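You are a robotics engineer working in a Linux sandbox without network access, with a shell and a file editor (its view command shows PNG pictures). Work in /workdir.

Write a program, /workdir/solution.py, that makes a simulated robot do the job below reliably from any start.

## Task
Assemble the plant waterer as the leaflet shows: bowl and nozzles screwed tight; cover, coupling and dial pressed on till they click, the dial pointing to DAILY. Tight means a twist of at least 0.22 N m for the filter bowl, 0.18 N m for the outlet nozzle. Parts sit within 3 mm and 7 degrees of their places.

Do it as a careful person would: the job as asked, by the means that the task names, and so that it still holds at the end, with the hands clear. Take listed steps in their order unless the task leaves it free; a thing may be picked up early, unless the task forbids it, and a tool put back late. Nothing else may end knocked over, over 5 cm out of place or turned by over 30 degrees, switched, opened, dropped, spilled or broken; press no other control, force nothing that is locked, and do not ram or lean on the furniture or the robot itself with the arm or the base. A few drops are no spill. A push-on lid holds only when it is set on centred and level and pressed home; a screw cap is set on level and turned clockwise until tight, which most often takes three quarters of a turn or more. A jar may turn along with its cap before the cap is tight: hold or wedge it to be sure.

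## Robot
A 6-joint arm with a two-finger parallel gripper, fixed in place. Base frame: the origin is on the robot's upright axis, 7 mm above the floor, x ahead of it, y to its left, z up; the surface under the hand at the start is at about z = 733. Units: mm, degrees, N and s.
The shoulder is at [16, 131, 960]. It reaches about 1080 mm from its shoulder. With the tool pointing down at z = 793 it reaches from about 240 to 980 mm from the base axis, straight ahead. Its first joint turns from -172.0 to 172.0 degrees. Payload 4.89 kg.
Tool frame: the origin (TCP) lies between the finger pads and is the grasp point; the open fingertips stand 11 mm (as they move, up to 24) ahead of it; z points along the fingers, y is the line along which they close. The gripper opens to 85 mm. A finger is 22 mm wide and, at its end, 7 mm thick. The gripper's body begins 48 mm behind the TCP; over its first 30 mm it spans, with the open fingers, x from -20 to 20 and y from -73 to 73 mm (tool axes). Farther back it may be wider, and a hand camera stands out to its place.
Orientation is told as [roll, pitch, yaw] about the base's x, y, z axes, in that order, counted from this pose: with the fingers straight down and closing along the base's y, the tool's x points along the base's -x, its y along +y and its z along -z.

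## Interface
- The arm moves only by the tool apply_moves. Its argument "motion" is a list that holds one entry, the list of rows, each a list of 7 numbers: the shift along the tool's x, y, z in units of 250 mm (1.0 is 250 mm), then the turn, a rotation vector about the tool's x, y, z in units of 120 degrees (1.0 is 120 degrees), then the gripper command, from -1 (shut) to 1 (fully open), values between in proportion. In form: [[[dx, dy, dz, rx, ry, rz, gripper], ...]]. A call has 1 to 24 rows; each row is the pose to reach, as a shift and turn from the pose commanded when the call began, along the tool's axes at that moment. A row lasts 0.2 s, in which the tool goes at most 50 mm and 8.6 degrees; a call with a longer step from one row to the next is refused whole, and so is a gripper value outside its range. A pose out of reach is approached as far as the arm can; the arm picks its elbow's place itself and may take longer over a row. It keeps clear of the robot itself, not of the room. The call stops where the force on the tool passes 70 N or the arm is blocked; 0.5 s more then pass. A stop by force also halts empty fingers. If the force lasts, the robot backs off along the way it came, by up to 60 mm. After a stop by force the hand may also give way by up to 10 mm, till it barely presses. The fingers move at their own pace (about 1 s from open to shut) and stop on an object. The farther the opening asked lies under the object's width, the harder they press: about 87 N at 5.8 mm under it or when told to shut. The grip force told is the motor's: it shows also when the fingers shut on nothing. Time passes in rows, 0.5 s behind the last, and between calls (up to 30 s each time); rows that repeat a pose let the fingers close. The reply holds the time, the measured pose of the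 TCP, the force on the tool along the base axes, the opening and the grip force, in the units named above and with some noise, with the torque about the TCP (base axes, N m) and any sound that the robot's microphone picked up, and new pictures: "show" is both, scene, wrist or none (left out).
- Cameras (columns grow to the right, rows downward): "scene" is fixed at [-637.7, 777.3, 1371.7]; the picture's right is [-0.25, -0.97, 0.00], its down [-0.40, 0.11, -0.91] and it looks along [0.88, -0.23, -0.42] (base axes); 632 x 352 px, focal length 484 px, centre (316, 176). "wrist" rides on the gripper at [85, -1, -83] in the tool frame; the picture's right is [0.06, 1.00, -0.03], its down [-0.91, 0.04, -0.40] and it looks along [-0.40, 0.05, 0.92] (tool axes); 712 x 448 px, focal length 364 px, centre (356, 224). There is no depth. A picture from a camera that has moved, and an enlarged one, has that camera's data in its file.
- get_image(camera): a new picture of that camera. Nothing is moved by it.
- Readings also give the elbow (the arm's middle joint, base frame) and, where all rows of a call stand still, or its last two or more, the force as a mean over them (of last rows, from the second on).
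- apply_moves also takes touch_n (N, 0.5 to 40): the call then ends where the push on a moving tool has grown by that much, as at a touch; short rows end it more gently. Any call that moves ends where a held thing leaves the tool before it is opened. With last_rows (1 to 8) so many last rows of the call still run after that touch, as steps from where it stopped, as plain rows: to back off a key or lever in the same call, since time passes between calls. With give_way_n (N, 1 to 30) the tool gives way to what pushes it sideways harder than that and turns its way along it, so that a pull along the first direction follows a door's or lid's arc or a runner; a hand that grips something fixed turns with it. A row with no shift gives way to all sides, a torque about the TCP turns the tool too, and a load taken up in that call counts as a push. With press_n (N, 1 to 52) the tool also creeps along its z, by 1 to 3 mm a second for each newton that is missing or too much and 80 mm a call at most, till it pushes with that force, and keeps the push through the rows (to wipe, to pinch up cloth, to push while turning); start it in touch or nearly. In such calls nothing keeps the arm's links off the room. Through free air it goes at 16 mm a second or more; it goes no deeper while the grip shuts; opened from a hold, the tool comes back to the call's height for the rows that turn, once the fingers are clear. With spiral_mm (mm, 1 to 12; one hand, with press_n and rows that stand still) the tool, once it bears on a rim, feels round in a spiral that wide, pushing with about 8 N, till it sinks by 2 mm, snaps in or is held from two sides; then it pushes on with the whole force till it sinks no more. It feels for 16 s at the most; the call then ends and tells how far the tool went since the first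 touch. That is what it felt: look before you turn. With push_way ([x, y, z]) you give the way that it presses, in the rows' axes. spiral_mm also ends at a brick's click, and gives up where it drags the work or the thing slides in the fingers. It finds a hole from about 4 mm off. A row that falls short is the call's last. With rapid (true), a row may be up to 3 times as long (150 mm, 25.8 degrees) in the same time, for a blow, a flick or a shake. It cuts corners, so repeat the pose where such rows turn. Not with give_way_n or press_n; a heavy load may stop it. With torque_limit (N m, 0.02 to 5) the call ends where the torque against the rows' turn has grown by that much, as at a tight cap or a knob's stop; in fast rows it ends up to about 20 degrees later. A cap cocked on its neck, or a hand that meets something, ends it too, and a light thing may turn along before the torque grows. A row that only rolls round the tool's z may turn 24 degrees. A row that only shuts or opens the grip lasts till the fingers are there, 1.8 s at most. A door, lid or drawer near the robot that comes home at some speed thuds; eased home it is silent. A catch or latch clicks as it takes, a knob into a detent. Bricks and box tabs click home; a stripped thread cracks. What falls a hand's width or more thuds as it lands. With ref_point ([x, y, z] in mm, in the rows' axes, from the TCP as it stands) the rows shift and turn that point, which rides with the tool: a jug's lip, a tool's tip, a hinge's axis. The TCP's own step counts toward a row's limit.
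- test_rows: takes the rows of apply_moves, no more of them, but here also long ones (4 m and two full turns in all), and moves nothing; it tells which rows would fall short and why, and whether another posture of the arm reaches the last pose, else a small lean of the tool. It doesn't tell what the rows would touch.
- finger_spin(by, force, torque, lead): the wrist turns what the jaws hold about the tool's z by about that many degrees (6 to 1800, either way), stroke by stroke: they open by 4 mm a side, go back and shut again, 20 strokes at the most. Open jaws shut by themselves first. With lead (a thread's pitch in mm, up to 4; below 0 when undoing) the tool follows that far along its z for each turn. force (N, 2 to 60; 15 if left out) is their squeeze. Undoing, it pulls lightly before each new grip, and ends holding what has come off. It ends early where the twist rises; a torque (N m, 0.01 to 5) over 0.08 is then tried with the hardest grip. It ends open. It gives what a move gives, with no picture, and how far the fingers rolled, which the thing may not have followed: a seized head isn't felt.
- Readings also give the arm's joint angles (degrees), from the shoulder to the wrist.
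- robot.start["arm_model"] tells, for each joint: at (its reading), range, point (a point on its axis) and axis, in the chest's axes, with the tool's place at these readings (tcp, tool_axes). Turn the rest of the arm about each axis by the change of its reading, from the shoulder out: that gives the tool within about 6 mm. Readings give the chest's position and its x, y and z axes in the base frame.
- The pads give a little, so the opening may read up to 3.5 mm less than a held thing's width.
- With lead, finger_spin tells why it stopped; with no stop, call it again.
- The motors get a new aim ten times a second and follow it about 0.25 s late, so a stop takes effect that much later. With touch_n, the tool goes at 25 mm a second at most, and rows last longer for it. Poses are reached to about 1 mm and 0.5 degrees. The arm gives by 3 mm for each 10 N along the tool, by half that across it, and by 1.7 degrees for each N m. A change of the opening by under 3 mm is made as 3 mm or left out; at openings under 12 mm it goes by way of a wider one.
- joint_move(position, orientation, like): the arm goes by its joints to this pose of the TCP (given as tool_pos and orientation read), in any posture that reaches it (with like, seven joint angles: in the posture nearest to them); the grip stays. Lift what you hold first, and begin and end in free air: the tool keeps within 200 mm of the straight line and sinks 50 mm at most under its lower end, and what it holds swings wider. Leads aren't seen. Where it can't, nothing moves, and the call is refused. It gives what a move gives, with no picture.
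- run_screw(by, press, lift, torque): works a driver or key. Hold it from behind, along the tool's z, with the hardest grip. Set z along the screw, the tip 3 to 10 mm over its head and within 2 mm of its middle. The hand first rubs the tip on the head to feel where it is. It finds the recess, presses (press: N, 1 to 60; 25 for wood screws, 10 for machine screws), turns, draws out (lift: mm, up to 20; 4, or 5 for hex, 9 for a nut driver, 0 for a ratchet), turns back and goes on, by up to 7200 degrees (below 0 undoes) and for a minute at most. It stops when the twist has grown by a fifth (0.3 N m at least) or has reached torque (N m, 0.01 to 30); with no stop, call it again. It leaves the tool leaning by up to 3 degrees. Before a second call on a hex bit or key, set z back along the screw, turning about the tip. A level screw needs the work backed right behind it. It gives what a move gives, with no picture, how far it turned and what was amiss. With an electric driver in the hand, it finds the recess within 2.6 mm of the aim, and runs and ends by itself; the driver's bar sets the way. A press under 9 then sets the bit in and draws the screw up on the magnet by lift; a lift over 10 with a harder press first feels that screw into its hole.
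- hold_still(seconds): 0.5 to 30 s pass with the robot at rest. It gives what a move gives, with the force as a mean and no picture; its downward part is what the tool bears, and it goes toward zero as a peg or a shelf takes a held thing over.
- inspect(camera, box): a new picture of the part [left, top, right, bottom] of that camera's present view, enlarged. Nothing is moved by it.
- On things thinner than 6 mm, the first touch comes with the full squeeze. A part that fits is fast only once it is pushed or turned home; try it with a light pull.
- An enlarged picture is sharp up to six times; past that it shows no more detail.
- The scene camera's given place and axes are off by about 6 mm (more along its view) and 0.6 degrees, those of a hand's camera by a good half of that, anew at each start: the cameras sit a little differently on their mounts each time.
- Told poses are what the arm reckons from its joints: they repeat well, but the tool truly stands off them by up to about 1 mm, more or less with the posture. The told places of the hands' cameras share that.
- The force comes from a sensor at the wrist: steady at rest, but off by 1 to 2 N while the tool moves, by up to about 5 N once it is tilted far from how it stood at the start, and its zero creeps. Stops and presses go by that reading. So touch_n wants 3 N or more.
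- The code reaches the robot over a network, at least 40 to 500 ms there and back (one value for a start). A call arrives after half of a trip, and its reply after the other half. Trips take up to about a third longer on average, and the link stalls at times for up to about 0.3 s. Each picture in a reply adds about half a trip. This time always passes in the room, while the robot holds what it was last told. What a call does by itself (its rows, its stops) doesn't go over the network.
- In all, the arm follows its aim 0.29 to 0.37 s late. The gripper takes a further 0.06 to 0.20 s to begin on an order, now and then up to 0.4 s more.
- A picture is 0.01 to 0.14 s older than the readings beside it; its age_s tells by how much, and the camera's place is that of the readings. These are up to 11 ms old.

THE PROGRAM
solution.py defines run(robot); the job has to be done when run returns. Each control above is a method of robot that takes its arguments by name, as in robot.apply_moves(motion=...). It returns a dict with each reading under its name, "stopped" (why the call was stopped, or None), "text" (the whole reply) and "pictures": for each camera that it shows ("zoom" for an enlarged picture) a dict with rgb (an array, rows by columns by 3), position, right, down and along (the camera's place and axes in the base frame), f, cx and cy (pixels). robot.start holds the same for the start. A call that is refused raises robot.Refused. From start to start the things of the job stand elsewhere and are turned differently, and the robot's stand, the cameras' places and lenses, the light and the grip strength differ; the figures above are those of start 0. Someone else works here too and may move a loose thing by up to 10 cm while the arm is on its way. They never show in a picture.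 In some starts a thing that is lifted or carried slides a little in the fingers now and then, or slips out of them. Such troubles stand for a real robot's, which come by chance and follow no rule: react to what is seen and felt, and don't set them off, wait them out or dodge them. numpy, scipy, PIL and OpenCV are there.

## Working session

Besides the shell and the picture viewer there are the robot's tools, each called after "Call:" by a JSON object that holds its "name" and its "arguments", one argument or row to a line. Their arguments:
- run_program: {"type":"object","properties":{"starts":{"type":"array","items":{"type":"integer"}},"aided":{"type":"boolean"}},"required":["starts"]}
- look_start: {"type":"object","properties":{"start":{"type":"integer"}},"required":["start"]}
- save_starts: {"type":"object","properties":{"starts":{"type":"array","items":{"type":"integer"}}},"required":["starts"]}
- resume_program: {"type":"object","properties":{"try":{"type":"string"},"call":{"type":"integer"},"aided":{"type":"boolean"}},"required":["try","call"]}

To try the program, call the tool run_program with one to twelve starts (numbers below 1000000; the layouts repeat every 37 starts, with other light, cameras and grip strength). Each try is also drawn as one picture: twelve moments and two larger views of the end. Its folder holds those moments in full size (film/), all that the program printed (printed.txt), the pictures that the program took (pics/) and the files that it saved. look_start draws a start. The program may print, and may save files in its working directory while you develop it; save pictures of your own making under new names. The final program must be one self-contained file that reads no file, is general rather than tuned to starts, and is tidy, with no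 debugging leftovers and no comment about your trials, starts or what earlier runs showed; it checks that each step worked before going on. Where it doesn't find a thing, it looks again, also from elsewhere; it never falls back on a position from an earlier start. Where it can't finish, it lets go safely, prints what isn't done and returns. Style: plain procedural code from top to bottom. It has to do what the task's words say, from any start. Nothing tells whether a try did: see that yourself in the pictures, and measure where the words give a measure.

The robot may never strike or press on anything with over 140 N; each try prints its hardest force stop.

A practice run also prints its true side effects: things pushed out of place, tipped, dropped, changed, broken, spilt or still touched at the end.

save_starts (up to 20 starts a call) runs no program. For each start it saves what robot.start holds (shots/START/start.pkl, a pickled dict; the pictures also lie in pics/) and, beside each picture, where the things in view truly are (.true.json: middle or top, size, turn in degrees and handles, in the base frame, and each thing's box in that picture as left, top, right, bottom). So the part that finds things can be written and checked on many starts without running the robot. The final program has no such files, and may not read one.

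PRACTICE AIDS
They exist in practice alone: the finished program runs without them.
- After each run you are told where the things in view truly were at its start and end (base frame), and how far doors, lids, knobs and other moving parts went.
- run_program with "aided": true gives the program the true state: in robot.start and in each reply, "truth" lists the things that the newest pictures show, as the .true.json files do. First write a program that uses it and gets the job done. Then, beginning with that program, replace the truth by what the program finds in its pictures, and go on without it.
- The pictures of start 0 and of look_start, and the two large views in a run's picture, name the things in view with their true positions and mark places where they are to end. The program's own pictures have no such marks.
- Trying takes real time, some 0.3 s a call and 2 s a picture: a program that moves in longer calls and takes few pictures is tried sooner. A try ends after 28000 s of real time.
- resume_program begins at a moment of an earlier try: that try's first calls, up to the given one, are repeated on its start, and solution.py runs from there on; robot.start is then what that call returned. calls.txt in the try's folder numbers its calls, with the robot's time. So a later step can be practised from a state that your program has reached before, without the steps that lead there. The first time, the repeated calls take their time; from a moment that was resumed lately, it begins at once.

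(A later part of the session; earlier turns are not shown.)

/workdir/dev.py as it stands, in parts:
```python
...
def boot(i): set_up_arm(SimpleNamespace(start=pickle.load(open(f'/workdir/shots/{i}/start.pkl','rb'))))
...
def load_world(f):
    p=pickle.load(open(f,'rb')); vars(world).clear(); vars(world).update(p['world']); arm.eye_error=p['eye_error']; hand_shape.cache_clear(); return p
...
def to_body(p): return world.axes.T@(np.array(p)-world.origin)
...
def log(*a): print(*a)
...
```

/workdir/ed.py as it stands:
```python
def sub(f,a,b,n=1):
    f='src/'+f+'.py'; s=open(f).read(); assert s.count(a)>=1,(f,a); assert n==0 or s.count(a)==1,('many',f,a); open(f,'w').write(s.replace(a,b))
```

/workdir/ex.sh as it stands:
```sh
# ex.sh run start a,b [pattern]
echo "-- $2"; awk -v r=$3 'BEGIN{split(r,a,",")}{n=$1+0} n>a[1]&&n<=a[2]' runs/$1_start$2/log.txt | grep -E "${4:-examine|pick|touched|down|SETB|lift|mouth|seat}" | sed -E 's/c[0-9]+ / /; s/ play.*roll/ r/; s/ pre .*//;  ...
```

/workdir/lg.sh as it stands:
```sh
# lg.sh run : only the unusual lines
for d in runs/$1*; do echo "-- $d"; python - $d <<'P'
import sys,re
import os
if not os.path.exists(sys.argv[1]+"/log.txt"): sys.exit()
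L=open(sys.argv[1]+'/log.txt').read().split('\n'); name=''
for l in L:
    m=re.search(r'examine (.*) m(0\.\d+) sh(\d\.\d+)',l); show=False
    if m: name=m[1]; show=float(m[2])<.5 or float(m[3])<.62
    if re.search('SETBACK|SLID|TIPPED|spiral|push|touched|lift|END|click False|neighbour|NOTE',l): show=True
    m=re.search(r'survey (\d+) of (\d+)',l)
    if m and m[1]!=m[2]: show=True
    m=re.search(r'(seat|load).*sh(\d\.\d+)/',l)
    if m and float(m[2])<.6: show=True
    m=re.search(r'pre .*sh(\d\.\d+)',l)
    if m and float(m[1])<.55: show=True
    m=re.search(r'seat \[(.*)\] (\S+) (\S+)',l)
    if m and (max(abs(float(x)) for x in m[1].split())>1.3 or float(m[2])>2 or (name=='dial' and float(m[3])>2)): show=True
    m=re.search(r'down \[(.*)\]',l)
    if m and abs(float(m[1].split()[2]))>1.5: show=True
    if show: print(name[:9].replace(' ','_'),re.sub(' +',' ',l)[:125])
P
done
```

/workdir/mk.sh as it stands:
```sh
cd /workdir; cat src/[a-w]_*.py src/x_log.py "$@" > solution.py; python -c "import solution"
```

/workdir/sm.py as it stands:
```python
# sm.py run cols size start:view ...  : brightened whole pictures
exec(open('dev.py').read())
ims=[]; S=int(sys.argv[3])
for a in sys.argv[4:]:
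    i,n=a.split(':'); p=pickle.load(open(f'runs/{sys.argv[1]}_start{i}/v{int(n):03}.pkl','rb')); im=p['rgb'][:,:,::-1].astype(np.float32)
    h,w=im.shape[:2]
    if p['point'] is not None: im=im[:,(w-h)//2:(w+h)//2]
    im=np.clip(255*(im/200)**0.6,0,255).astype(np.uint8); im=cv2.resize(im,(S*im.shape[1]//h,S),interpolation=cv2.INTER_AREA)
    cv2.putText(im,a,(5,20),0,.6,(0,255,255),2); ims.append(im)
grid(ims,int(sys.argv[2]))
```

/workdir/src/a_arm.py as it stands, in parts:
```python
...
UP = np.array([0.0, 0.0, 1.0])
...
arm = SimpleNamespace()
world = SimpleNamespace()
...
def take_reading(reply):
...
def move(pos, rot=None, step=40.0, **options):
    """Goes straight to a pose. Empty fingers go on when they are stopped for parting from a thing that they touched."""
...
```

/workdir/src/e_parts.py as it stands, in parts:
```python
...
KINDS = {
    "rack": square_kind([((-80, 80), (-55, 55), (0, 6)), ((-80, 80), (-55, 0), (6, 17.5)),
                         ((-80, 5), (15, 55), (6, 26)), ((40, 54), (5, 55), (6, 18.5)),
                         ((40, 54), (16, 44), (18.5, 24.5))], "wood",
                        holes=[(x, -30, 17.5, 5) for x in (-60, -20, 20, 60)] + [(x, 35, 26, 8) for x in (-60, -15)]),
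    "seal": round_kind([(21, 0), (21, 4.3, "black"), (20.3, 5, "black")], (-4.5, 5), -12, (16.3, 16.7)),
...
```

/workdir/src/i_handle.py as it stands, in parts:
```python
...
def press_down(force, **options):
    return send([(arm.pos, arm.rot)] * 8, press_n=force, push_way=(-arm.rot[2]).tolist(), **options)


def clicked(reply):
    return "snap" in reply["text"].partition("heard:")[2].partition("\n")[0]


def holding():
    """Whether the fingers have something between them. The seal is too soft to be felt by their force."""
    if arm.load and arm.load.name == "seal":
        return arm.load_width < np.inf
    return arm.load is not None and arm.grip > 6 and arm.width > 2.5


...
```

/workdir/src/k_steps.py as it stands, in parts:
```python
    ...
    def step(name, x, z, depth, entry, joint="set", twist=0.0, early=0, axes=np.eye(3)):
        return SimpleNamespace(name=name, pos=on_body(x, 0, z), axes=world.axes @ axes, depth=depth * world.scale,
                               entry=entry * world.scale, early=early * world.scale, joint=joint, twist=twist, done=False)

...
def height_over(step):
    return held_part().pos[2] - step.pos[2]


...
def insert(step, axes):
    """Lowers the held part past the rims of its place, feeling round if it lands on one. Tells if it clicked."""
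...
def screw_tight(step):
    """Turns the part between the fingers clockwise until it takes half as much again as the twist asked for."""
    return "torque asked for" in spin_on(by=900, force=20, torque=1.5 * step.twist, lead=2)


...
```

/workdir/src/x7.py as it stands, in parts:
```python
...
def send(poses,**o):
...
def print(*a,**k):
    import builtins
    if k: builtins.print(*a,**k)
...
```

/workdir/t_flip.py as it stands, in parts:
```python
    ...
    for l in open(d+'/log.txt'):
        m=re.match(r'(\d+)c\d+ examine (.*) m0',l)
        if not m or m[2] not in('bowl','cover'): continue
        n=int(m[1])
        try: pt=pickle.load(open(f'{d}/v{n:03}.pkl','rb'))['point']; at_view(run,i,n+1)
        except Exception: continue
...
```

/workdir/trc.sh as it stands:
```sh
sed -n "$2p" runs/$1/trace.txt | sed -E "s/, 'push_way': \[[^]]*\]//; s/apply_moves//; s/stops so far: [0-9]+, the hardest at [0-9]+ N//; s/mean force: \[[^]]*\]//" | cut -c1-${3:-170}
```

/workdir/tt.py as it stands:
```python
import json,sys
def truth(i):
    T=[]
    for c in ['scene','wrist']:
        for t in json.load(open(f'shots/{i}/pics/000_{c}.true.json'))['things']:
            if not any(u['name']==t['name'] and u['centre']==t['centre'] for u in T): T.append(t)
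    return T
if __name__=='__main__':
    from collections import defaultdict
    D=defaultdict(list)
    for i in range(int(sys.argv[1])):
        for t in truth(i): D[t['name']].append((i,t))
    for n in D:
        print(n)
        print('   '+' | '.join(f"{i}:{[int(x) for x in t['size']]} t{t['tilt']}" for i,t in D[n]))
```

Call:
{"name": "run_program", "arguments": {
  "starts": [12,13,14,15,16,17]
}}

```text
start 12: the program ran to its end; ended at 2376 s after 900 calls; force stops 0; side effects: none; picture: runs/029_start12/film.png
truly, at the start (base frame, mm): filter seal middle [282.0, 654.0, 764.0], turned -37.0 degrees; filter screen middle [883.0, 131.0, 767.0], turned 131.0 degrees; timer battery middle [61.0, 527.0, 767.0], turned -173.0 degrees; timer battery middle [205.0, 717.0, 773.0], turned -37.0 degrees; blue dripper middle [343.0, 774.0, 754.0], turned 34.0 degrees; red dripper middle [82.0, 670.0, 754.0], turned -37.0 degrees; yellow dripper middle [344.0, 638.0, 754.0], turned 139.0 degrees; white dripper middle [280.0, 768.0, 754.0], turned -53.0 degrees; filter bowl middle [750.0, 481.0, 763.0], turned -112.0 degrees; battery cover middle [649.0, 51.0, 761.0], turned -105.0 degrees; timer dial middle [730.0, 280.0, 752.0], turned -42.0 degrees; hose coupling middle [249.0, 814.0, 758.0], turned -29.0 degrees; outlet nozzle middle [754.0, 385.0, 756.0], turned -38.0 degrees; outlet nozzle middle [537.0, 150.0, 756.0], turned -168.0 degrees; outlet nozzle middle [524.0, 265.0, 756.0], turned -13.0 degrees; outlet nozzle middle [743.0, 161.0, 756.0], turned 162.0 degrees
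truly, at the end (base frame, mm): filter seal middle [357.0, 525.0, 781.0], turned -130.0 degrees; filter bowl middle [357.0, 525.0, 815.0], turned -120.0 degrees; battery cover middle [411.0, 481.0, 813.0], turned 141.0 degrees; timer dial middle [452.0, 447.0, 789.0], turned -39.0 degrees; hose coupling middle [314.0, 560.0, 807.0], turned 7.0 degrees; outlet nozzle middle [564.0, 355.0, 800.0], turned 103.0 degrees; outlet nozzle middle [527.0, 386.0, 800.0], turned 135.0 degrees; outlet nozzle middle [601.0, 324.0, 800.0], turned -77.0 degrees; outlet nozzle middle [490.0, 416.0, 800.0], turned -91.0 degrees; parts block middle [230.0, 658.0, 756.0], turned -37.0 degrees; leaflet middle [585.0, 782.0, 877.0], turned -30.0 degrees
The waterer is assembled.

start 13: the program ran to its end; ended at 2142 s after 849 calls; force stops 0; side effects: none; picture: runs/029_start13/film.png
truly, at the start (base frame, mm): filter seal middle [356.0, 692.0, 752.0], turned -31.0 degrees; filter screen middle [739.0, 480.0, 755.0], turned 55.0 degrees; timer battery middle [633.0, 579.0, 756.0], turned -71.0 degrees; timer battery middle [269.0, 751.0, 761.0], turned -31.0 degrees; blue dripper middle [572.0, 572.0, 741.0], turned -50.0 degrees; red dripper middle [455.0, 508.0, 741.0], turned 110.0 degrees; yellow dripper middle [581.0, 743.0, 741.0], turned -136.0 degrees; white dripper middle [525.0, 699.0, 741.0], turned 32.0 degrees; filter bowl middle [798.0, 256.0, 751.0], turned 86.0 degrees; battery cover middle [801.0, 417.0, 749.0], turned -162.0 degrees; timer dial middle [942.0, 240.0, 739.0], turned -8.0 degrees; hose coupling middle [658.0, 498.0, 745.0], turned -46.0 degrees; outlet nozzle middle [537.0, 330.0, 743.0], turned 167.0 degrees; outlet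 nozzle middle [833.0, 526.0, 743.0], turned 137.0 degrees; outlet nozzle middle [893.0, 313.0, 743.0], turned 117.0 degrees; outlet nozzle middle [686.0, 598.0, 743.0], turned 150.0 degrees
truly, at the end (base frame, mm): filter seal middle [482.0, 575.0, 771.0], turned -134.0 degrees; filter bowl middle [482.0, 574.0, 807.0], turned -8.0 degrees; battery cover middle [533.0, 521.0, 804.0], turned 134.0 degrees; timer dial middle [573.0, 480.0, 779.0], turned -47.0 degrees; hose coupling middle [441.0, 617.0, 798.0], turned 61.0 degrees; outlet nozzle middle [608.0, 442.0, 791.0], turned 45.0 degrees; outlet nozzle middle [715.0, 331.0, 791.0], turned -140.0 degrees; outlet nozzle middle [680.0, 368.0, 791.0], turned -152.0 degrees; outlet nozzle middle [644.0, 405.0, 791.0], turned 50.0 degrees; parts block middle [301.0, 690.0, 743.0], turned -31.0 degrees
The waterer is assembled.

start 14: the program ran to its end; ended at 3331 s after 1215 calls; force stops 0; side effects: none; picture: runs/029_start14/film.png
truly, at the start (base frame, mm): filter seal middle [434.0, 723.0, 756.0], turned 147.0 degrees; filter screen middle [811.0, 146.0, 759.0], turned -82.0 degrees; timer battery middle [482.0, 851.0, 759.0], turned -128.0 degrees; timer battery middle [351.0, 787.0, 765.0], turned -6.0 degrees; blue dripper middle [457.0, 482.0, 745.0], turned -138.0 degrees; red dripper middle [630.0, 658.0, 745.0], turned -29.0 degrees; yellow dripper middle [275.0, 679.0, 745.0], turned -1.0 degrees; white dripper middle [170.0, 772.0, 745.0], turned 102.0 degrees; filter bowl middle [626.0, 209.0, 755.0], turned 158.0 degrees; battery cover middle [274.0, 537.0, 753.0], turned -26.0 degrees; timer dial middle [719.0, 410.0, 744.0], turned 134.0 degrees; hose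 coupling middle [801.0, 264.0, 749.0], turned 18.0 degrees; outlet nozzle middle [616.0, 537.0, 748.0], turned -5.0 degrees; outlet nozzle middle [792.0, 406.0, 748.0], turned -160.0 degrees; outlet nozzle middle [899.0, 263.0, 748.0], turned -24.0 degrees; outlet nozzle middle [643.0, 596.0, 748.0], turned 73.0 degrees
truly, at the end (base frame, mm): filter seal middle [485.0, 543.0, 774.0], turned 71.0 degrees; filter bowl middle [485.0, 543.0, 810.0], turned 70.0 degrees; battery cover middle [538.0, 493.0, 807.0], turned 137.0 degrees; timer dial middle [579.0, 454.0, 783.0], turned -43.0 degrees; hose coupling middle [442.0, 583.0, 801.0], turned -120.0 degrees; outlet nozzle middle [726.0, 316.0, 794.0], turned 139.0 degrees; outlet nozzle middle [652.0, 385.0, 794.0], turned 170.0 degrees; outlet nozzle middle [615.0, 420.0, 794.0], turned -26.0 degrees; outlet nozzle middle [689.0, 351.0, 794.0], turned 69.0 degrees; parts block middle [382.0, 727.0, 748.0], turned -33.0 degrees; glazed planter middle [465.0, 988.0, 801.0], turned -56.0 degrees; leaflet middle [828.0, 747.0, 869.0], turned -42.0 degrees
Setback: the seal is not at its place
Setback: the blue dripper is not where it was
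Setback: the bowl is not where it was
The waterer is assembled.

start 15: the program ran to its end; ended at 1154 s after 568 calls; force stops 0; side effects: none; picture: runs/029_start15/film.png
truly, at the start (base frame, mm): filter seal middle [353.0, 657.0, 767.0], turned -55.0 degrees; filter screen middle [787.0, -23.0, 770.0], turned -50.0 degrees; timer battery middle [420.0, 794.0, 770.0], turned 130.0 degrees; timer battery middle [299.0, 744.0, 776.0], turned -55.0 degrees; blue dripper middle [460.0, 370.0, 753.0], turned 135.0 degrees; red dripper middle [465.0, 810.0, 756.0], turned 74.0 degrees; yellow dripper middle [571.0, 651.0, 756.0], turned -10.0 degrees; white dripper middle [512.0, 622.0, 756.0], turned -110.0 degrees; filter bowl middle [433.0, 180.0, 766.0], turned 113.0 degrees; battery cover middle [941.0, 239.0, 764.0], turned 117.0 degrees; timer dial middle [809.0, 104.0, 755.0], turned 67.0 degrees; hose coupling middle [170.0, 650.0, 761.0], turned -131.0 degrees; outlet nozzle middle [729.0, 302.0, 759.0], turned 65.0 degrees; outlet nozzle middle [543.0, 212.0, 759.0], turned 104.0 degrees; outlet nozzle middle [581.0, 570.0, 759.0], turned 12.0 degrees; outlet nozzle middle [536.0, 30.0, 759.0], turned 95.0 degrees
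truly, at the end (base frame, mm): filter seal middle [434.0, 499.0, 785.0], turned -73.0 degrees; filter screen middle [433.0, 499.0, 819.0], turned -98.0 degrees; timer battery middle [420.0, 794.0, 770.0], turned 130.0 degrees; timer battery middle [299.0, 744.0, 776.0], turned -55.0 degrees; blue dripper middle [460.0, 370.0, 753.0], turned 135.0 degrees; red dripper middle [465.0, 810.0, 756.0], turned 74.0 degrees; yellow dripper middle [571.0, 651.0, 756.0], turned -10.0 degrees; white dripper middle [512.0, 622.0, 756.0], turned -110.0 degrees; filter bowl middle [73.0, 208.0, 65.0], turned -124.0 degrees; battery cover middle [941.0, 239.0, 764.0], turned 117.0 degrees; timer dial middle [809.0, 104.0, 755.0], turned 67.0 degrees; hose coupling middle [170.0, 650.0, 761.0], turned -131.0 degrees; outlet nozzle middle [729.0, 302.0, 759.0], turned 65.0 degrees; outlet nozzle middle [543.0, 212.0, 759.0], turned 104.0 degrees; outlet nozzle middle [581.0, 570.0, 759.0], turned 12.0 degrees; outlet nozzle middle [536.0, 30.0, 759.0], turned 95.0 degrees
Setback: the arm was stopped on its way: stopped in row 9: the held thing left the tool; the commanded pose is now the measured one
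Setback: the arm was stopped on its way: stopped in row 8: the held thing left the tool; the commanded pose is now the measured one
Setback: the bowl is not to be seen
Setback: the bowl is not to be seen
Setback: the bowl is not to be seen
Setback: the bowl is not to be seen
Setback: the bowl is not to be seen
Setback: the bowl is not to be seen
Not fitted: bowl, battery, battery, cover, blue dripper, red dripper, yellow dripper, white dripper, nozzle, nozzle, nozzle, nozzle, dial, coupling

start 16: the program ran to its end; ended at 2693 s after 986 calls; force stops 0; side effects: none; picture: runs/029_start16/film.png
truly, at the start (base frame, mm): filter seal middle [302.0, 746.0, 764.0], turned -22.0 degrees; filter screen middle [819.0, 441.0, 767.0], turned -72.0 degrees; timer battery middle [376.0, 507.0, 767.0], turned 77.0 degrees; timer battery middle [207.0, 790.0, 773.0], turned -22.0 degrees; blue dripper middle [475.0, 891.0, 753.0], turned 32.0 degrees; red dripper middle [121.0, 585.0, 753.0], turned -59.0 degrees; yellow dripper middle [433.0, 698.0, 753.0], turned 53.0 degrees; white dripper middle [442.0, 921.0, 753.0], turned -102.0 degrees; filter bowl middle [906.0, 383.0, 763.0], turned -149.0 degrees; battery cover middle [680.0, 48.0, 761.0], turned -142.0 degrees; timer dial middle [785.0, 368.0, 752.0], turned -38.0 degrees; hose coupling middle [604.0, 617.0, 757.0], turned -124.0 degrees; outlet nozzle middle [530.0, 580.0, 756.0], turned -5.0 degrees; outlet nozzle middle [444.0, 219.0, 756.0], turned 60.0 degrees; outlet nozzle middle [713.0, 466.0, 756.0], turned 104.0 degrees; outlet nozzle middle [584.0, 500.0, 756.0], turned 56.0 degrees
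truly, at the end (base frame, mm): filter seal middle [398.0, 574.0, 782.0], turned -135.0 degrees; filter bowl middle [398.0, 574.0, 818.0], turned -91.0 degrees; battery cover middle [449.0, 522.0, 815.0], turned 135.0 degrees; timer dial middle [489.0, 482.0, 791.0], turned -45.0 degrees; hose coupling middle [357.0, 615.0, 809.0], turned -163.0 degrees; outlet nozzle middle [596.0, 374.0, 802.0], turned 1.0 degrees; outlet nozzle middle [560.0, 410.0, 802.0], turned -162.0 degrees; outlet nozzle middle [525.0, 446.0, 802.0], turned -61.0 degrees; outlet nozzle middle [631.0, 338.0, 802.0], turned 2.0 degrees; parts block middle [249.0, 736.0, 756.0], turned -22.0 degrees; leaflet middle [768.0, 737.0, 880.0], turned -45.0 degrees
Setback: the dial does not sit right
The waterer is assembled.

start 17: the program ran to its end; ended at 2387 s after 937 calls; force stops 0; side effects: none; picture: runs/029_start17/film.png
truly, at the start (base frame, mm): filter seal middle [351.0, 651.0, 764.0], turned -63.0 degrees; filter screen middle [539.0, 141.0, 767.0], turned 161.0 degrees; timer battery middle [574.0, 621.0, 767.0], turned 172.0 degrees; timer battery middle [310.0, 742.0, 773.0], turned -63.0 degrees; blue dripper middle [476.0, 675.0, 753.0], turned -4.0 degrees; red dripper middle [534.0, 577.0, 753.0], turned 66.0 degrees; yellow dripper middle [343.0, 935.0, 753.0], turned -53.0 degrees; white dripper middle [259.0, 798.0, 753.0], turned 179.0 degrees; filter bowl middle [662.0, 219.0, 763.0], turned 51.0 degrees; battery cover middle [763.0, 9.0, 761.0], turned -36.0 degrees; timer dial middle [496.0, 86.0, 752.0], turned -122.0 degrees; hose coupling middle [606.0, 569.0, 758.0], turned 115.0 degrees; outlet nozzle middle [604.0, 681.0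, 756.0], turned 160.0 degrees; outlet nozzle middle [675.0, 362.0, 756.0], turned -142.0 degrees; outlet nozzle middle [405.0, 322.0, 756.0], turned 51.0 degrees; outlet nozzle middle [883.0, 123.0, 756.0], turned 79.0 degrees
truly, at the end (base frame, mm): filter seal middle [434.0, 528.0, 781.0], turned -142.0 degrees; filter bowl middle [433.0, 528.0, 815.0], turned -172.0 degrees; battery cover middle [478.0, 475.0, 813.0], turned 130.0 degrees; timer dial middle [513.0, 434.0, 789.0], turned -50.0 degrees; hose coupling middle [397.0, 570.0, 807.0], turned 12.0 degrees; outlet nozzle middle [607.0, 323.0, 800.0], turned 135.0 degrees; outlet nozzle middle [639.0, 286.0, 800.0], turned 153.0 degrees; outlet nozzle middle [545.0, 397.0, 800.0], turned 160.0 degrees; outlet nozzle middle [576.0, 360.0, 800.0], turned 98.0 degrees; parts block middle [306.0, 678.0, 756.0], turned -63.0 degrees; leaflet middle [733.0, 747.0, 871.0], turned -52.0 degrees
Setback: the nozzle did not come along
The waterer is assembled.
```

```bash
cd /workdir; sh lg.sh 029 | grep -v "not to be seen\|survey 14 of 15\|END" | cut -c1-120; sh ex.sh 029 15 50,82 "." 150
```

```text
-- runs/029_start12
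seal 42c147 seat [-0.1 0.8 2.2] 0.0 0.0 sh0.89/0.89
seal 46c189 seat [0.1 0.9 1.5] 0.0 0.0 sh0.86/0.86
battery 76c299 load [-1.7 0.3 0.7] [0.1 -0.7 0.0] sh0.88/0.88 f78 SLID 
battery 77c305 spiral [1.3 0.3 0.2] [-0.6 -0.6 -0.9]
cover 95c368 spiral [-0.9 0.7 2.1] [0.8 0.6 0.6]
-- runs/029_start13
dial 196c758 spiral [0.2 -0.3 1.1] [-0.1 -0.5 3.5]
-- runs/029_start14
seal 42c138 seat [0.1 0.0 0.3] 0.0 0.0 sh0.17/0.17
seal 42c138 SETBACK the seal is not at its place
seal 44c144 seat [-2.1 1.2 18.6] 0.0 0.1 sh0.14/0.23
seal 64c200 touched [-0.1 0.2 -3.7]
seal 65c211 down [-0.1 0.5 -4.0]
seal 69c221 neighbour blue dripper 0.05
seal 69c221 SETBACK the blue dripper is not where it was
seal 71c228 seat [-0.7 0.3 0.2] 0.0 0.0 sh0.17/0.17
seal 91c280 touched [0.2 0.3 -4.4]
bowl 110c380 pick lean60 hold24 w41 play4 c2.4+0.0+0.0 roll-0 pre [0.3 1.1 0.0] sh0.06
bowl 110c380 SETBACK the bowl is not where it was
bowl 112c387 seat [0.1 -0.0 0.6] 0.0 0.0 sh0.30/0.30
bowl 135c449 load [1.9 -0.6 0.9] [-0.1 0.3 -0.6] sh0.74/0.74 f66 SLID 
bowl 135c451 down [0.1 0.1 1.7]
bowl 144c489 seat [0.1 -0.0 1.5] 0.0 0.0 sh0.59/0.59
battery 150c511 load [1.6 0.3 -4.2] [-0.3 -1.2 0.2] sh0.64/0.81 f68 SLID 
battery 151c515 spiral [1.9 -1.3 4.9] [-0.2 0.7 1.7]
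nozzle 219c789 load [0.6 -0.1 -3.8] [0.0 2.0 0.0] sh0.36/0.88 f43 SLID 
nozzle 219c791 down [0.2 -0.3 2.6]
nozzle 261c952 load [-0.3 -0.2 10.3] [-0.1 -0.7 -0.0] sh0.37/0.90 f67 SLID 
nozzle 283c1042 spiral [0.2 -0.4 6.2] [-1.6 0.2 0.8]
-- runs/029_start15
seal 37c95 SETBACK the arm was stopped on its way: stopped in row 9: the held thing left the tool; the commanded pose is
seal 39c102 seat [-0.4 0.3 1.0] 0.0 0.0 sh0.14/0.14
seal 59c162 touched [0.1 -0.7 -4.5]
bowl 78c271 SETBACK the arm was stopped on its way: stopped in row 8: the held thing left the tool; the commanded pose i
bowl 80c278 seat [-0.0 0.6 0.1] 0.0 0.0 sh0.31/0.31
bowl 99c326 seat [0.1 0.5 -0.1] 0.0 0.0 sh0.29/0.29
bowl 118c374 seat [-0.6 1.4 -0.9] 0.0 0.0 sh0.27/0.27
bowl 137c427 seat [0.1 0.3 0.4] 0.0 0.0 sh0.27/0.27
bowl 156c476 seat [0.2 0.2 -0.0] 0.0 0.0 sh0.26/0.26
bowl 175c526 seat [-0.4 0.3 0.5] 0.0 0.0 sh0.29/0.29
-- runs/029_start16
bowl 57c198 load [-0.1 0.2 1.6] [0.0 -0.1 -0.2] sh0.75/0.75 f74 SLID 
bowl 57c200 down [-0.3 0.3 -1.8]
blue_drip 112c424 spiral [-0.6 0.2 0.2] [0.9 -0.5 -0.2]
nozzle 205c783 spiral [-0.6 -0.2 5.3] [1.3 0.3 0.9]
dial 214c835 click False 52 [0.2 0.4 0.3] [-14.1 -10.1 59.5]
dial 216c843 SETBACK the dial does not sit right
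-- runs/029_start17
nozzle 146c550 lift [-0.8 0.6 38.0] [0.3 -0.1 0.2] -19.2193355919728 0.9
nozzle 147c553 SETBACK the nozzle did not come along
nozzle 149c560 seat [0.5 0.2 -0.2] 0.0 0.0 sh0.23/0.23
nozzle 179c645 spiral [0.4 -0.3 6.0] [-0.1 0.6 1.0]
nozzle 193c699 load [0.6 -0.2 1.0] [-0.0 -0.7 -0.0] sh0.93/0.93 f50 SLID 
-- 15
54 leaflet 82 -80 325 267 -0.009
54 survey 17 of 17
58 seal m0.81 sh0.92 [-0.1 0.0 0.3] z 0.3 tilt 0
59 pick lean0 hold3 w29 r0
59 touched [0.1 -0.7 -4.5]
59 grip w-9.8 f6 err [0.6 -0.0 3.3] F [0.1 0.0 -0.1] s0.2
60 centre [-0.4 -0.1 0.9] 42.74227260344602
61 centre [0.1 -0.0 0.7] 42.74227260344602
62 seal [0.2 -0.4 6.7] 26.0 s0.3
62 press [0.3 -0.3 4.4] [0.0 -0.8 5.3]
62 press [-0.3 -0.4 1.2] [-3.8 -4.2 10.6]
62 seal [0.7 -0.4 7.4] 35.2 s0.6
62 press [0.8 -0.1 5.8] [-2.0 -1.7 11.7]
62 press [0.9 -0.4 0.3] [-2.0 -4.4 23.3]
62 seal [0.1 -0.2 0.5] 35.2 s0.1
64 seat [0.0 0.8 0.0] 0.0 0.0 sh0.85/0.85
68 screen m0.62 sh0.95 [1.5 0.2 -0.5] z -0.5 tilt 0
69 pick lean0 hold24 w24 r0
69 grip w-0.7 f46 err [0.4 0.3 0.2] F [-0.4 0.9 0.3] s0.2
70 load [-0.3 0.1 0.5] [-0.1 -0.5 -0.0] sh0.88/0.88 f47 
70 put s0.3 [0.1 -0.4 0.8] [-0.3 0.2 0.9]
71 home True [0.1 -0.4 0.8]
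73 seat [0.2 0.1 -0.1] 0.0 0.2 sh0.96/0.96
77 mouth [47.0 47.0]
77 bowl m0.84 sh0.88 [0.5 -0.4 0.1] z 0.1 tilt 90
78 pick lean60 hold24 w40 r0
78 grip w-0.1 f47 err [0.0 -0.6 -0.2] F [-0.8 1.8 1.0] s0.8
78 arm was stopped on its way: stopped in row 8: the held thing left the tool; the commanded pose is now the measured one
80 seat [-0.0 0.6 0.1] 0.0 0.0 sh0.31/0.31
82 seat [0.0 0.1 0.1] 0.0 0.2 sh0.96/0.96
```

```bash
cd /workdir && sh trc.sh 029_start15 266,274 200; cat > /tmp/b.py <<'E'
exec(open('/workdir/dev.py').read())
boot(1); p=load_world('runs/029_start15/v078.pkl')
print(world.table,[to_body(q.centre) for q in world.loose if q.name=='bowl'],[q.axes[:,2]@world.axes for q in world.loose if q.name=='bowl'],to_body([73,208,0]))
E
python /tmp/b.py; grep -h "left the tool" runs/0*/trace.txt | wc -l
```

```text
266   5 [432.0, 185.9, 824.4] [0.0, -29.9, 113.1] [-0.8, 2.3, -0.6] [-0.22, -0.05, 0.04] 48.0 0.1 
267  {'touch_n': 4.0} 21 [431.9, 185.7, 779.5] [0.0, -29.9, 113.1] [-0.8, 1.7, 0.7] [-0.24, -0.07, 0.02] 48.0 0.0 
268   3 [431.9, 185.7, 779.7] [0.0, -29.9, 113.1] [-0.8, 1.7, 0.9] [-0.25, -0.07, 0.02] 40.0 28.5 
269   3 [432.0, 185.7, 779.7] [0.0, -29.9, 113.1] [-0.8, 1.8, 1.0] [-0.25, -0.09, 0.02] 40.0 46.6 
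270   8 [431.4, 185.7, 824.3] [0.0, -29.9, 113.1] [-1.0, 1.6, -1.2] [-0.12, -0.05, 0.0] 40.0 46.3 
271   24 [374.7, 277.8, 824.4] [32.9, -20.3, 57.7] [-0.9, 1.4, -0.2] [-0.1, -0.05, 0.03] 0.0 9.5 stopped in row 8: the held thing left the tool; the commanded pose is now the measured one
272   6 [374.0, 277.6, 953.2] [32.9, -20.4, 57.7] [-1.2, 1.5, -0.3] [-0.12, -0.09, -0.01] 0.0 35.6  | heard: thud
273   9 [439.0, 510.2, 952.8] [0.1, -0.7, 53.2] [-0.5, -0.1, -0.1] [-0.02, -0.08, -0.02] 0.0 35.7 
274   3 [438.7, 510.3, 925.3] [0.1, -0.7, 53.3] [-0.1, 0.7, -0.2] [-0.11, 0.0, -0.01] 0.0 36.1 
746.3953586882831 [array([ 174.52, -202.43,   20.17])] [array([ 0.96, -0.29,  0.  ])] [ -76.42 -462.88 -746.4 ]
77
```

```bash
cd /workdir && sh ex.sh 029 16 208,250 "." 130; grep -n "heard" runs/029_start16/trace.txt | sed -E 's/ \[.*heard/ heard/' | cut -c1-100; sh ex.sh 029 14 33,42 "." 130;  sh ex.sh 029 14 60,69 "." 130
```

```text
-- 16
211 dial m0.62 sh0.90 [-0.2 -0.3 -0.5] z -0.5 tilt 0
212 pick lean0 hold12 w29 r-0
212 grip w0.1 f73 err [-0.0 -0.1 0.1] F [-0.7 0.6 -0.2] s0.6
213 load [-0.7 0.1 0.2] [-0.0 -1.8 -0.0] sh0.93/0.93 f73 
213 put s0.4 [-0.1 -0.1 0.1] [-1.0 -0.3 -2.9]
214 home False [-0.1 -0.1 0.1]
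214 top [0.1 0.5 0.6]
214 click False 52 [0.2 0.4 0.3] [-14.1 -10.1 59.5]
216 seat [0.2 -0.0 0.3] 0.0 0.7 sh0.88/0.88
216 dial does not sit right
218 seat [-0.1 -0.2 0.4] 0.0 0.6 sh0.86/0.86
233 leaflet 88 -145 290 271 0.015
233 survey 3 of 3
237 dial m0.62 sh0.90 [0.1 0.2 -0.1] z 39.2 tilt 0
238 pick lean0 hold12 w29 r0
238 grip w-0.2 f74 err [0.4 -0.2 0.3] F [-1.0 0.1 -0.2] s0.2
239 load [-0.5 0.2 1.0] [0.0 -1.2 0.0] sh0.90/0.90 f74 
239 put s0.3 [0.3 0.2 8.7] [-0.9 0.1 -0.4]
240 home True [-0.0 0.0 0.6]
242 seat [-0.0 -0.0 0.3] 0.0 0.3 sh0.87/0.87
246 coupling m0.64 sh0.76 [0.2 -0.6 -0.1] z -0.1 tilt 90
247 pick lean60 hold21 w29 r0
247 grip w0.5 f74 err [-0.2 0.3 0.3] F [-0.3 -0.2 -0.6] s0.3
248 load [0.1 -0.0 -0.3] [-0.0 0.3 -0.2] sh0.64/0.64 f74 
248 down [-0.4 0.0 0.3]
366:366 apply_moves {'press_n': 12, 'push_way': heard: snap
820:820 apply_moves {'touch_n': 4.0} 18 heard: snap | stopped in row 17: the force on the tool chang
904:904 apply_moves  8 heard: pop
910:910 apply_moves {'press_n': 9, 'push_way': heard: snap | stopped in row 8: it sank and bears aga
977:977 apply_moves {'press_n': 40, 'push_way': heard: snap
-- 14
36 seal m0.83 sh0.91 [0.7 -0.8 0.6] z 18.6 tilt 0
37 pick lean0 hold9 w29 r0
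37 grip w-9.6 f5 err [0.3 0.2 -0.1] F [-0.4 0.0 0.2] s0.3
38 centre [-0.2 0.2 0.7] 42.31800161437815
39 centre [0.8 -0.1 0.6] 42.31800161437815
40 seal [-0.0 0.2 1.1] 25.9 s0.2
40 seal [0.2 -0.7 0.4] 35.5 s0.2
40 seal [0.1 -0.0 -0.5] 35.5 s0.1
42 seat [0.1 0.0 0.3] 0.0 0.0 sh0.17/0.17
42 seal is not at its place
-- 14
63 seal m0.61 sh0.67 [0.7 0.0 2.0] z 8.2 tilt 0
64 pick lean45 hold5 w29 r0
64 touched [-0.1 0.2 -3.7]
64 grip w-9.6 f6 err [1.5 0.2 2.0] F [-0.6 -0.8 2.7] s0.8
65 down [-0.1 0.5 -4.0]
69 neighbour blue 0.05
69 blue is not where it was
```

```bash
cd /workdir && cat > /tmp/b.py <<'E'
exec(open('/workdir/dev.py').read())
boot(1)
for n in (33,60,66,90):
    p=load_world(f'runs/029_start14/v{n:03}.pkl')
    print(n,[(q.name,*to_body(q.centre).round().tolist(),round(float(getattr(q,'match',0)),2)) for q in world.loose if q.name in('bowl','blue dripper','seal')])
E
python /tmp/b.py; python sm.py 029 4 300 14:37 14:61 14:63 14:66; sh trc.sh 029_start14 88,100 150
```

```text
33 [('bowl', 259.0, -146.0, 20.0, 0.82), ('blue dripper', -52.0, -63.0, 10.0, 0.7), ('seal', -234.0, 97.0, 20.0, 0.6)]
60 [('bowl', 258.0, -146.0, 20.0, 0.85), ('blue dripper', -46.0, -74.0, 10.0, 0.67), ('seal', -62.0, -56.0, 9.0, 0.49)]
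66 [('bowl', 258.0, -146.0, 20.0, 0.85), ('blue dripper', -46.0, -74.0, 10.0, 0.67), ('seal', 50.0, -150.0, 11.0, 0.0)]
90 [('bowl', 258.0, -146.0, 20.0, 0.81), ('blue dripper', -56.0, -83.0, 7.0, 0.6), ('seal', 48.0, -146.0, 2.0, 0.77)]
88 inspect  
89  {'touch_n': 4.0} 20 [434.6, 722.9, 773.0] [-0.2, -0.2, 61.6] [0.2, -0.1, 0.1] [0.02, 0.04, -0.02] 49.2 0.1 
90   3 [434.5, 722.8, 773.2] [-0.1, -0.2, 61.7] [-0.2, -0.1, 1.0] [0.0, -0.03, -0.01] 27.6 1.0 
91   3 [434.6, 722.8, 772.9] [-0.1, -0.2, 61.6] [-0.2, -0.2, 0.2] [0.02, -0.03, -0.01] 22.8 1.6 
92   3 [434.6, 722.8, 772.9] [-0.1, -0.2, 61.6] [-0.4, 0.0, 0.2] [-0.01, -0.05, -0.01] 19.5 5.3 
93   8 [434.5, 722.9, 817.8] [-0.1, -0.2, 61.6] [-0.4, 0.4, -0.8] [-0.05, -0.07, -0.02] 19.5 5.2 
94   3 [434.7, 722.9, 842.6] [-0.1, -0.2, 61.6] [0.0, -0.2, -0.9] [0.03, -0.01, -0.03] 19.5 4.5 
95   17 [485.4, 543.4, 843.2] [0.0, -0.1, -42.8] [-0.1, -0.1, -0.3] [0.01, -0.02, -0.03] 19.5 6.0 
96 inspect  
97  {'touch_n': 4} 8 [485.4, 543.4, 820.7] [0.0, -0.1, -43.3] [-0.1, -0.3, 0.2] [0.04, -0.02, -0.01] 19.5 4.5 
98   5 [485.0, 542.7, 820.5] [0.0, -0.1, -43.3] [-0.3, 0.2, -0.1] [-0.02, -0.05, 0.0] 19.5 5.6 
99  {'touch_n': 4.0} 7 [485.1, 542.7, 814.1] [0.0, -0.1, -43.3] [-0.3, -0.3, 0.1] [0.04, -0.03, -0.03] 19.5 5.1 
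100   3 [484.9, 542.6, 814.8] [-0.1, -0.1, -43.8] [-2.0, 0.0, 1.6] [-0.05, -0.06, -0.05] 49.2 0.7 
```

View /workdir/v/a.png

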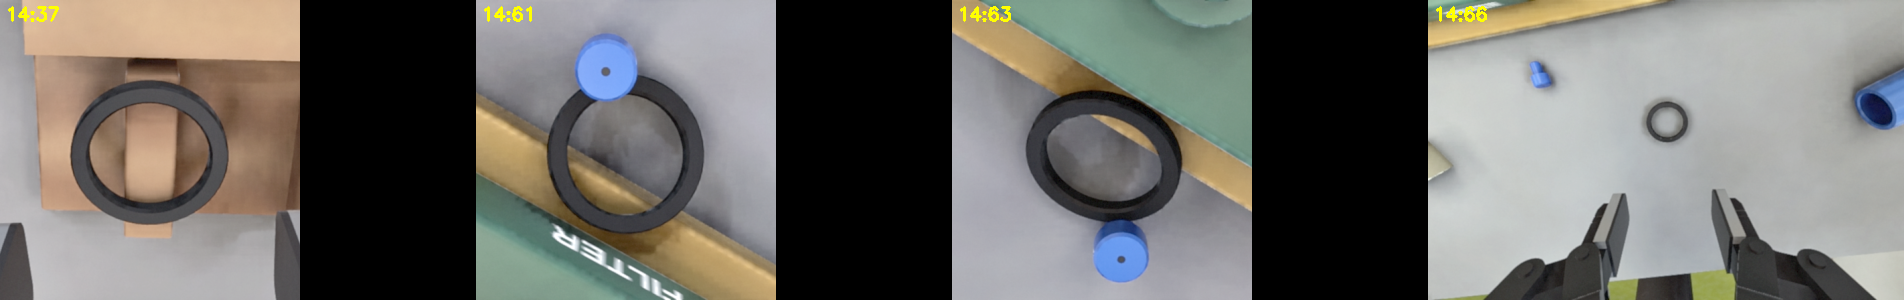

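```bash
cd /workdir && python - <<'E'
from ed import sub
sub('a_arm','''    arm.torque = np''','''    arm.clicked |= "snap" in reply["text"].partition("heard:")[2].partition("\\n")[0]
    arm.torque = np''')
sub('a_arm','''    arm.load = None
    take_reading(start)''','''    arm.load = None
    arm.clicked = False
    take_reading(start)''')
sub('i_handle','''def clicked(reply):
    return "snap" in reply["text"].partition("heard:")[2].partition("\\n")[0]


''','')
sub('i_handle','''    return send([(arm.pos, arm.rot)] * 8, press_n''','''    send([(arm.pos, arm.rot)] * 8, press_n''')
sub('k_steps','''feeling round if it lands on one. Tells if it clicked."""''','''feeling round if it lands on one."""''')
sub('k_steps','''            if holding() and height_over(step) > step.entry:
                if clicked(press_down(9, spiral_mm=4)):
                    return True
''','''            if holding() and height_over(step) > step.entry and not arm.clicked:
                press_down(9, spiral_mm=4)
''')
sub('k_steps','''        if height_over(step) < step.entry + 1.5:
            return False
''','''        if arm.clicked or height_over(step) < step.entry + 1.5:
            return
''')
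sub('k_steps','''        home = clicked(press_down(force)) or (step.joint == "set" and arm.pos[2] - pos[2] < 2.2)
''','''        press_down(force)
        home = arm.clicked or (step.joint == "set" and arm.pos[2] - pos[2] < 2.2)
''')
sub('k_steps','''        home = clicked(move(arm.pos - 3 * UP, step=0.5))
''','''        move(arm.pos - 3 * UP, step=0.5)
        home = arm.clicked
''')
sub('k_steps','''    home = insert(step, axes)
    if step.joint == "set":
        home = height_over(step) < 1.8
    elif step.joint == "screw":
        home = screw_tight(step)
''','''    insert(step, axes)
    if step.joint == "screw":
        home = screw_tight(step)
    else:
        home = height_over(step) < 1.8 if step.joint == "set" else arm.clicked
''')
sub('k_steps','''feeling round if it lands on one."""
''','''feeling round if it lands on one."""
    arm.clicked = False
''')
sub('k_steps','''    top = step.pos + KINDS[step.name].height''','''    arm.clicked = False
    top = step.pos + KINDS[step.name].height''')
E
grep -n "clicked" src/[a-w]*.py | cut -c1-140; python -c "
import pickle; print(repr(pickle.load(open('shots/0/start.pkl','rb')).get('text'))[:80])"
cat > drops.py <<'E'
exec(open('/workdir/dev.py').read())
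boot(1)
for d in sorted(glob.glob('runs/0*_start*')):
    if int(d[5:8])<int(sys.argv[1]): continue
    try: L=open(d+'/log.txt').read().split('\n'); T=open(d+'/trace.txt').read().split('\n')
    except: continue
    T={int(l.split()[0]):l for l in T if l}
    for k,l in enumerate(L):
        if 'SETBACK' in l and 'made' not in l and re.search('left the tool|slipped|come along',l):
            n,c=map(int,re.match(r'(\d+)c(\d+)',l).groups())
            name=[re.search(r'examine (.*) m0',x) for x in L[:k] if 'examine' in x and ' m0' in x]
            cs=[j for j in range(c,c-8,-1) if 'left the tool' in T.get(j,'')]
            if not name or not cs: continue
            name=name[-1][1]; c=cs[0]
            P=lambda j: np.array(eval(re.findall(r'\[[^]]*\]',T[j].split('}')[-1])[0]))
            j=c-1
            while 'apply' not in T[j]: j-=1
            row=int(re.search(r'row (\d+)',T[c])[1]); v=(P(c)-P(j))/row/.2
            nx=[x for x in L[k:] if 'examine '+name in x]
            try:
                load_world(f'{d}/v{n:03}.pkl'); at=to_body(P(c)); to=None
                if nx:
                    p=load_world(f'{d}/v{int(nx[0].split("c")[0]):03}.pkl'); to=to_body(p['point'])
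            except Exception as e: continue
            print(d[5:].replace('_start',':'),name[:8],at.round().astype(int),'v',int(np.hypot(*v[:2])),'->',None if to is None else (to-at)[:2].round().astype(int))
E
python drops.py 0
```

```text
src/a_arm.py:96:    arm.clicked |= "snap" in reply["text"].partition("heard:")[2].partition("\n")[0]
src/a_arm.py:106:    arm.clicked = False
src/k_steps.py:57:    arm.clicked = False
src/k_steps.py:63:            if holding() and height_over(step) > step.entry and not arm.clicked:
src/k_steps.py:68:        if arm.clicked or height_over(step) < step.entry + 1.5:
src/k_steps.py:134:    arm.clicked = False
src/k_steps.py:140:        home = arm.clicked or (step.joint == "set" and arm.pos[2] - pos[2] < 2.2)
src/k_steps.py:145:        home = arm.clicked
src/k_steps.py:167:        home = height_over(step) < 1.8 if step.joint == "set" else arm.clicked
't: 0.0\ntool_pos: [470.7, 280.1, 1041.4]\norientation: [0.0, 0.0, 0.0]\ncontact
018:5 nozzle [ 362 -162   76] v 1 -> [ 25 -22]
018:9 bowl [405 -44  79] v 63 -> [-53  92]
021:9 seal [-181 -152   24] v 0 -> [ 5 19]
021:9 seal [-75  -1  88] v 1 -> None
024:0 nozzle [ 349 -151  116] v 0 -> [ -73 -110]
024:10 battery [-196 -177  154] v 0 -> [ 25 -25]
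024:10 battery [-161 -213   73] v 0 -> [-13  13]
024:7 seal [-251  -85   69] v 0 -> [1 1]
025:10 nozzle [ 411 -150   74] v 0 -> [-103   59]
025:2 nozzle [ 424 -163  122] v 51 -> [-104  -34]
025:5 red drip [ 358 -165   75] v 4 -> [-10  73]
026:0 battery [ -83 -179  144] v 0 -> [-21  -3]
026:1 seal [-95  -2  81] v 0 -> None
026:10 bowl [465  49  78] v 0 -> [  0 -15]
026:10 bowl [467  28  69] v 0 -> [ 2 -1]
026:10 nozzle [397  34  75] v 47 -> [57 66]
027:11 nozzle [152   0 117] v 0 -> [-106 -136]
027:5 blue dri [  11 -150   55] v 3 -> [-77   5]
027:5 nozzle [227  85  75] v 9 -> [-21   2]
027:5 nozzle [315 138  77] v 58 -> [192  23]
027:5 coupling [-148 -144   79] v 38 -> [-61 -24]
027:7 nozzle [150   0 117] v 0 -> [-1  1]
027:7 nozzle [150   0 117] v 0 -> [0 0]
027:7 nozzle [150   0 117] v 0 -> [-1  0]
027:7 nozzle [150   1 117] v 0 -> [ 0 -1]
027:7 nozzle [149   0 113] v 0 -> [1 0]
027:7 nozzle [150   1 116] v 0 -> [0 0]
027:7 nozzle [149   0 117] v 0 -> [1 0]
027:7 nozzle [150   0 117] v 0 -> [0 0]
027:7 nozzle [149   0 116] v 0 -> [1 1]
027:7 nozzle [150   1 116] v 0 -> [0 0]
027:7 nozzle [150   0 116] v 0 -> None
027:8 bowl [-224 -137   92] v 23 -> [-37 -27]
027:8 nozzle [150   0 118] v 0 -> [0 1]
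027:8 nozzle [150   0 117] v 0 -> [0 0]
027:8 nozzle [150   0 118] v 0 -> [0 0]
027:8 nozzle [151   1 117] v 0 -> [-1  0]
027:8 nozzle [150   0 117] v 0 -> [-1  1]
027:8 nozzle [150   0 116] v 0 -> [0 1]
027:8 nozzle [151   0 117] v 0 -> [-1  0]
027:8 nozzle [151   0 117] v 0 -> [-1  0]
027:8 nozzle [150   1 118] v 0 -> [0 0]
028:43 bowl [-209 -138   97] v 86 -> [-75   8]
029:15 seal [-141   15  107] v 58 -> [ -46 -326]
029:15 bowl [  62 -186   78] v 67 -> None
029:17 nozzle [  80 -151   68] v 0 -> [6 2]
```

```bash
cd /workdir && cat > src/x8.py <<'E'
# practice only: some caps are called wrong, to exercise the unscrewing
_screw=screw_tight
def screw_tight(step):
    ok=_screw(step)
    if not hasattr(step,'spoilt') and int(abs(step.pos[0])*1e4)%4==0: step.spoilt=1; log('NOTE cap called wrong'); return False
    return ok
E
sh mk.sh src/x8.py
```

```text
(no output)
```

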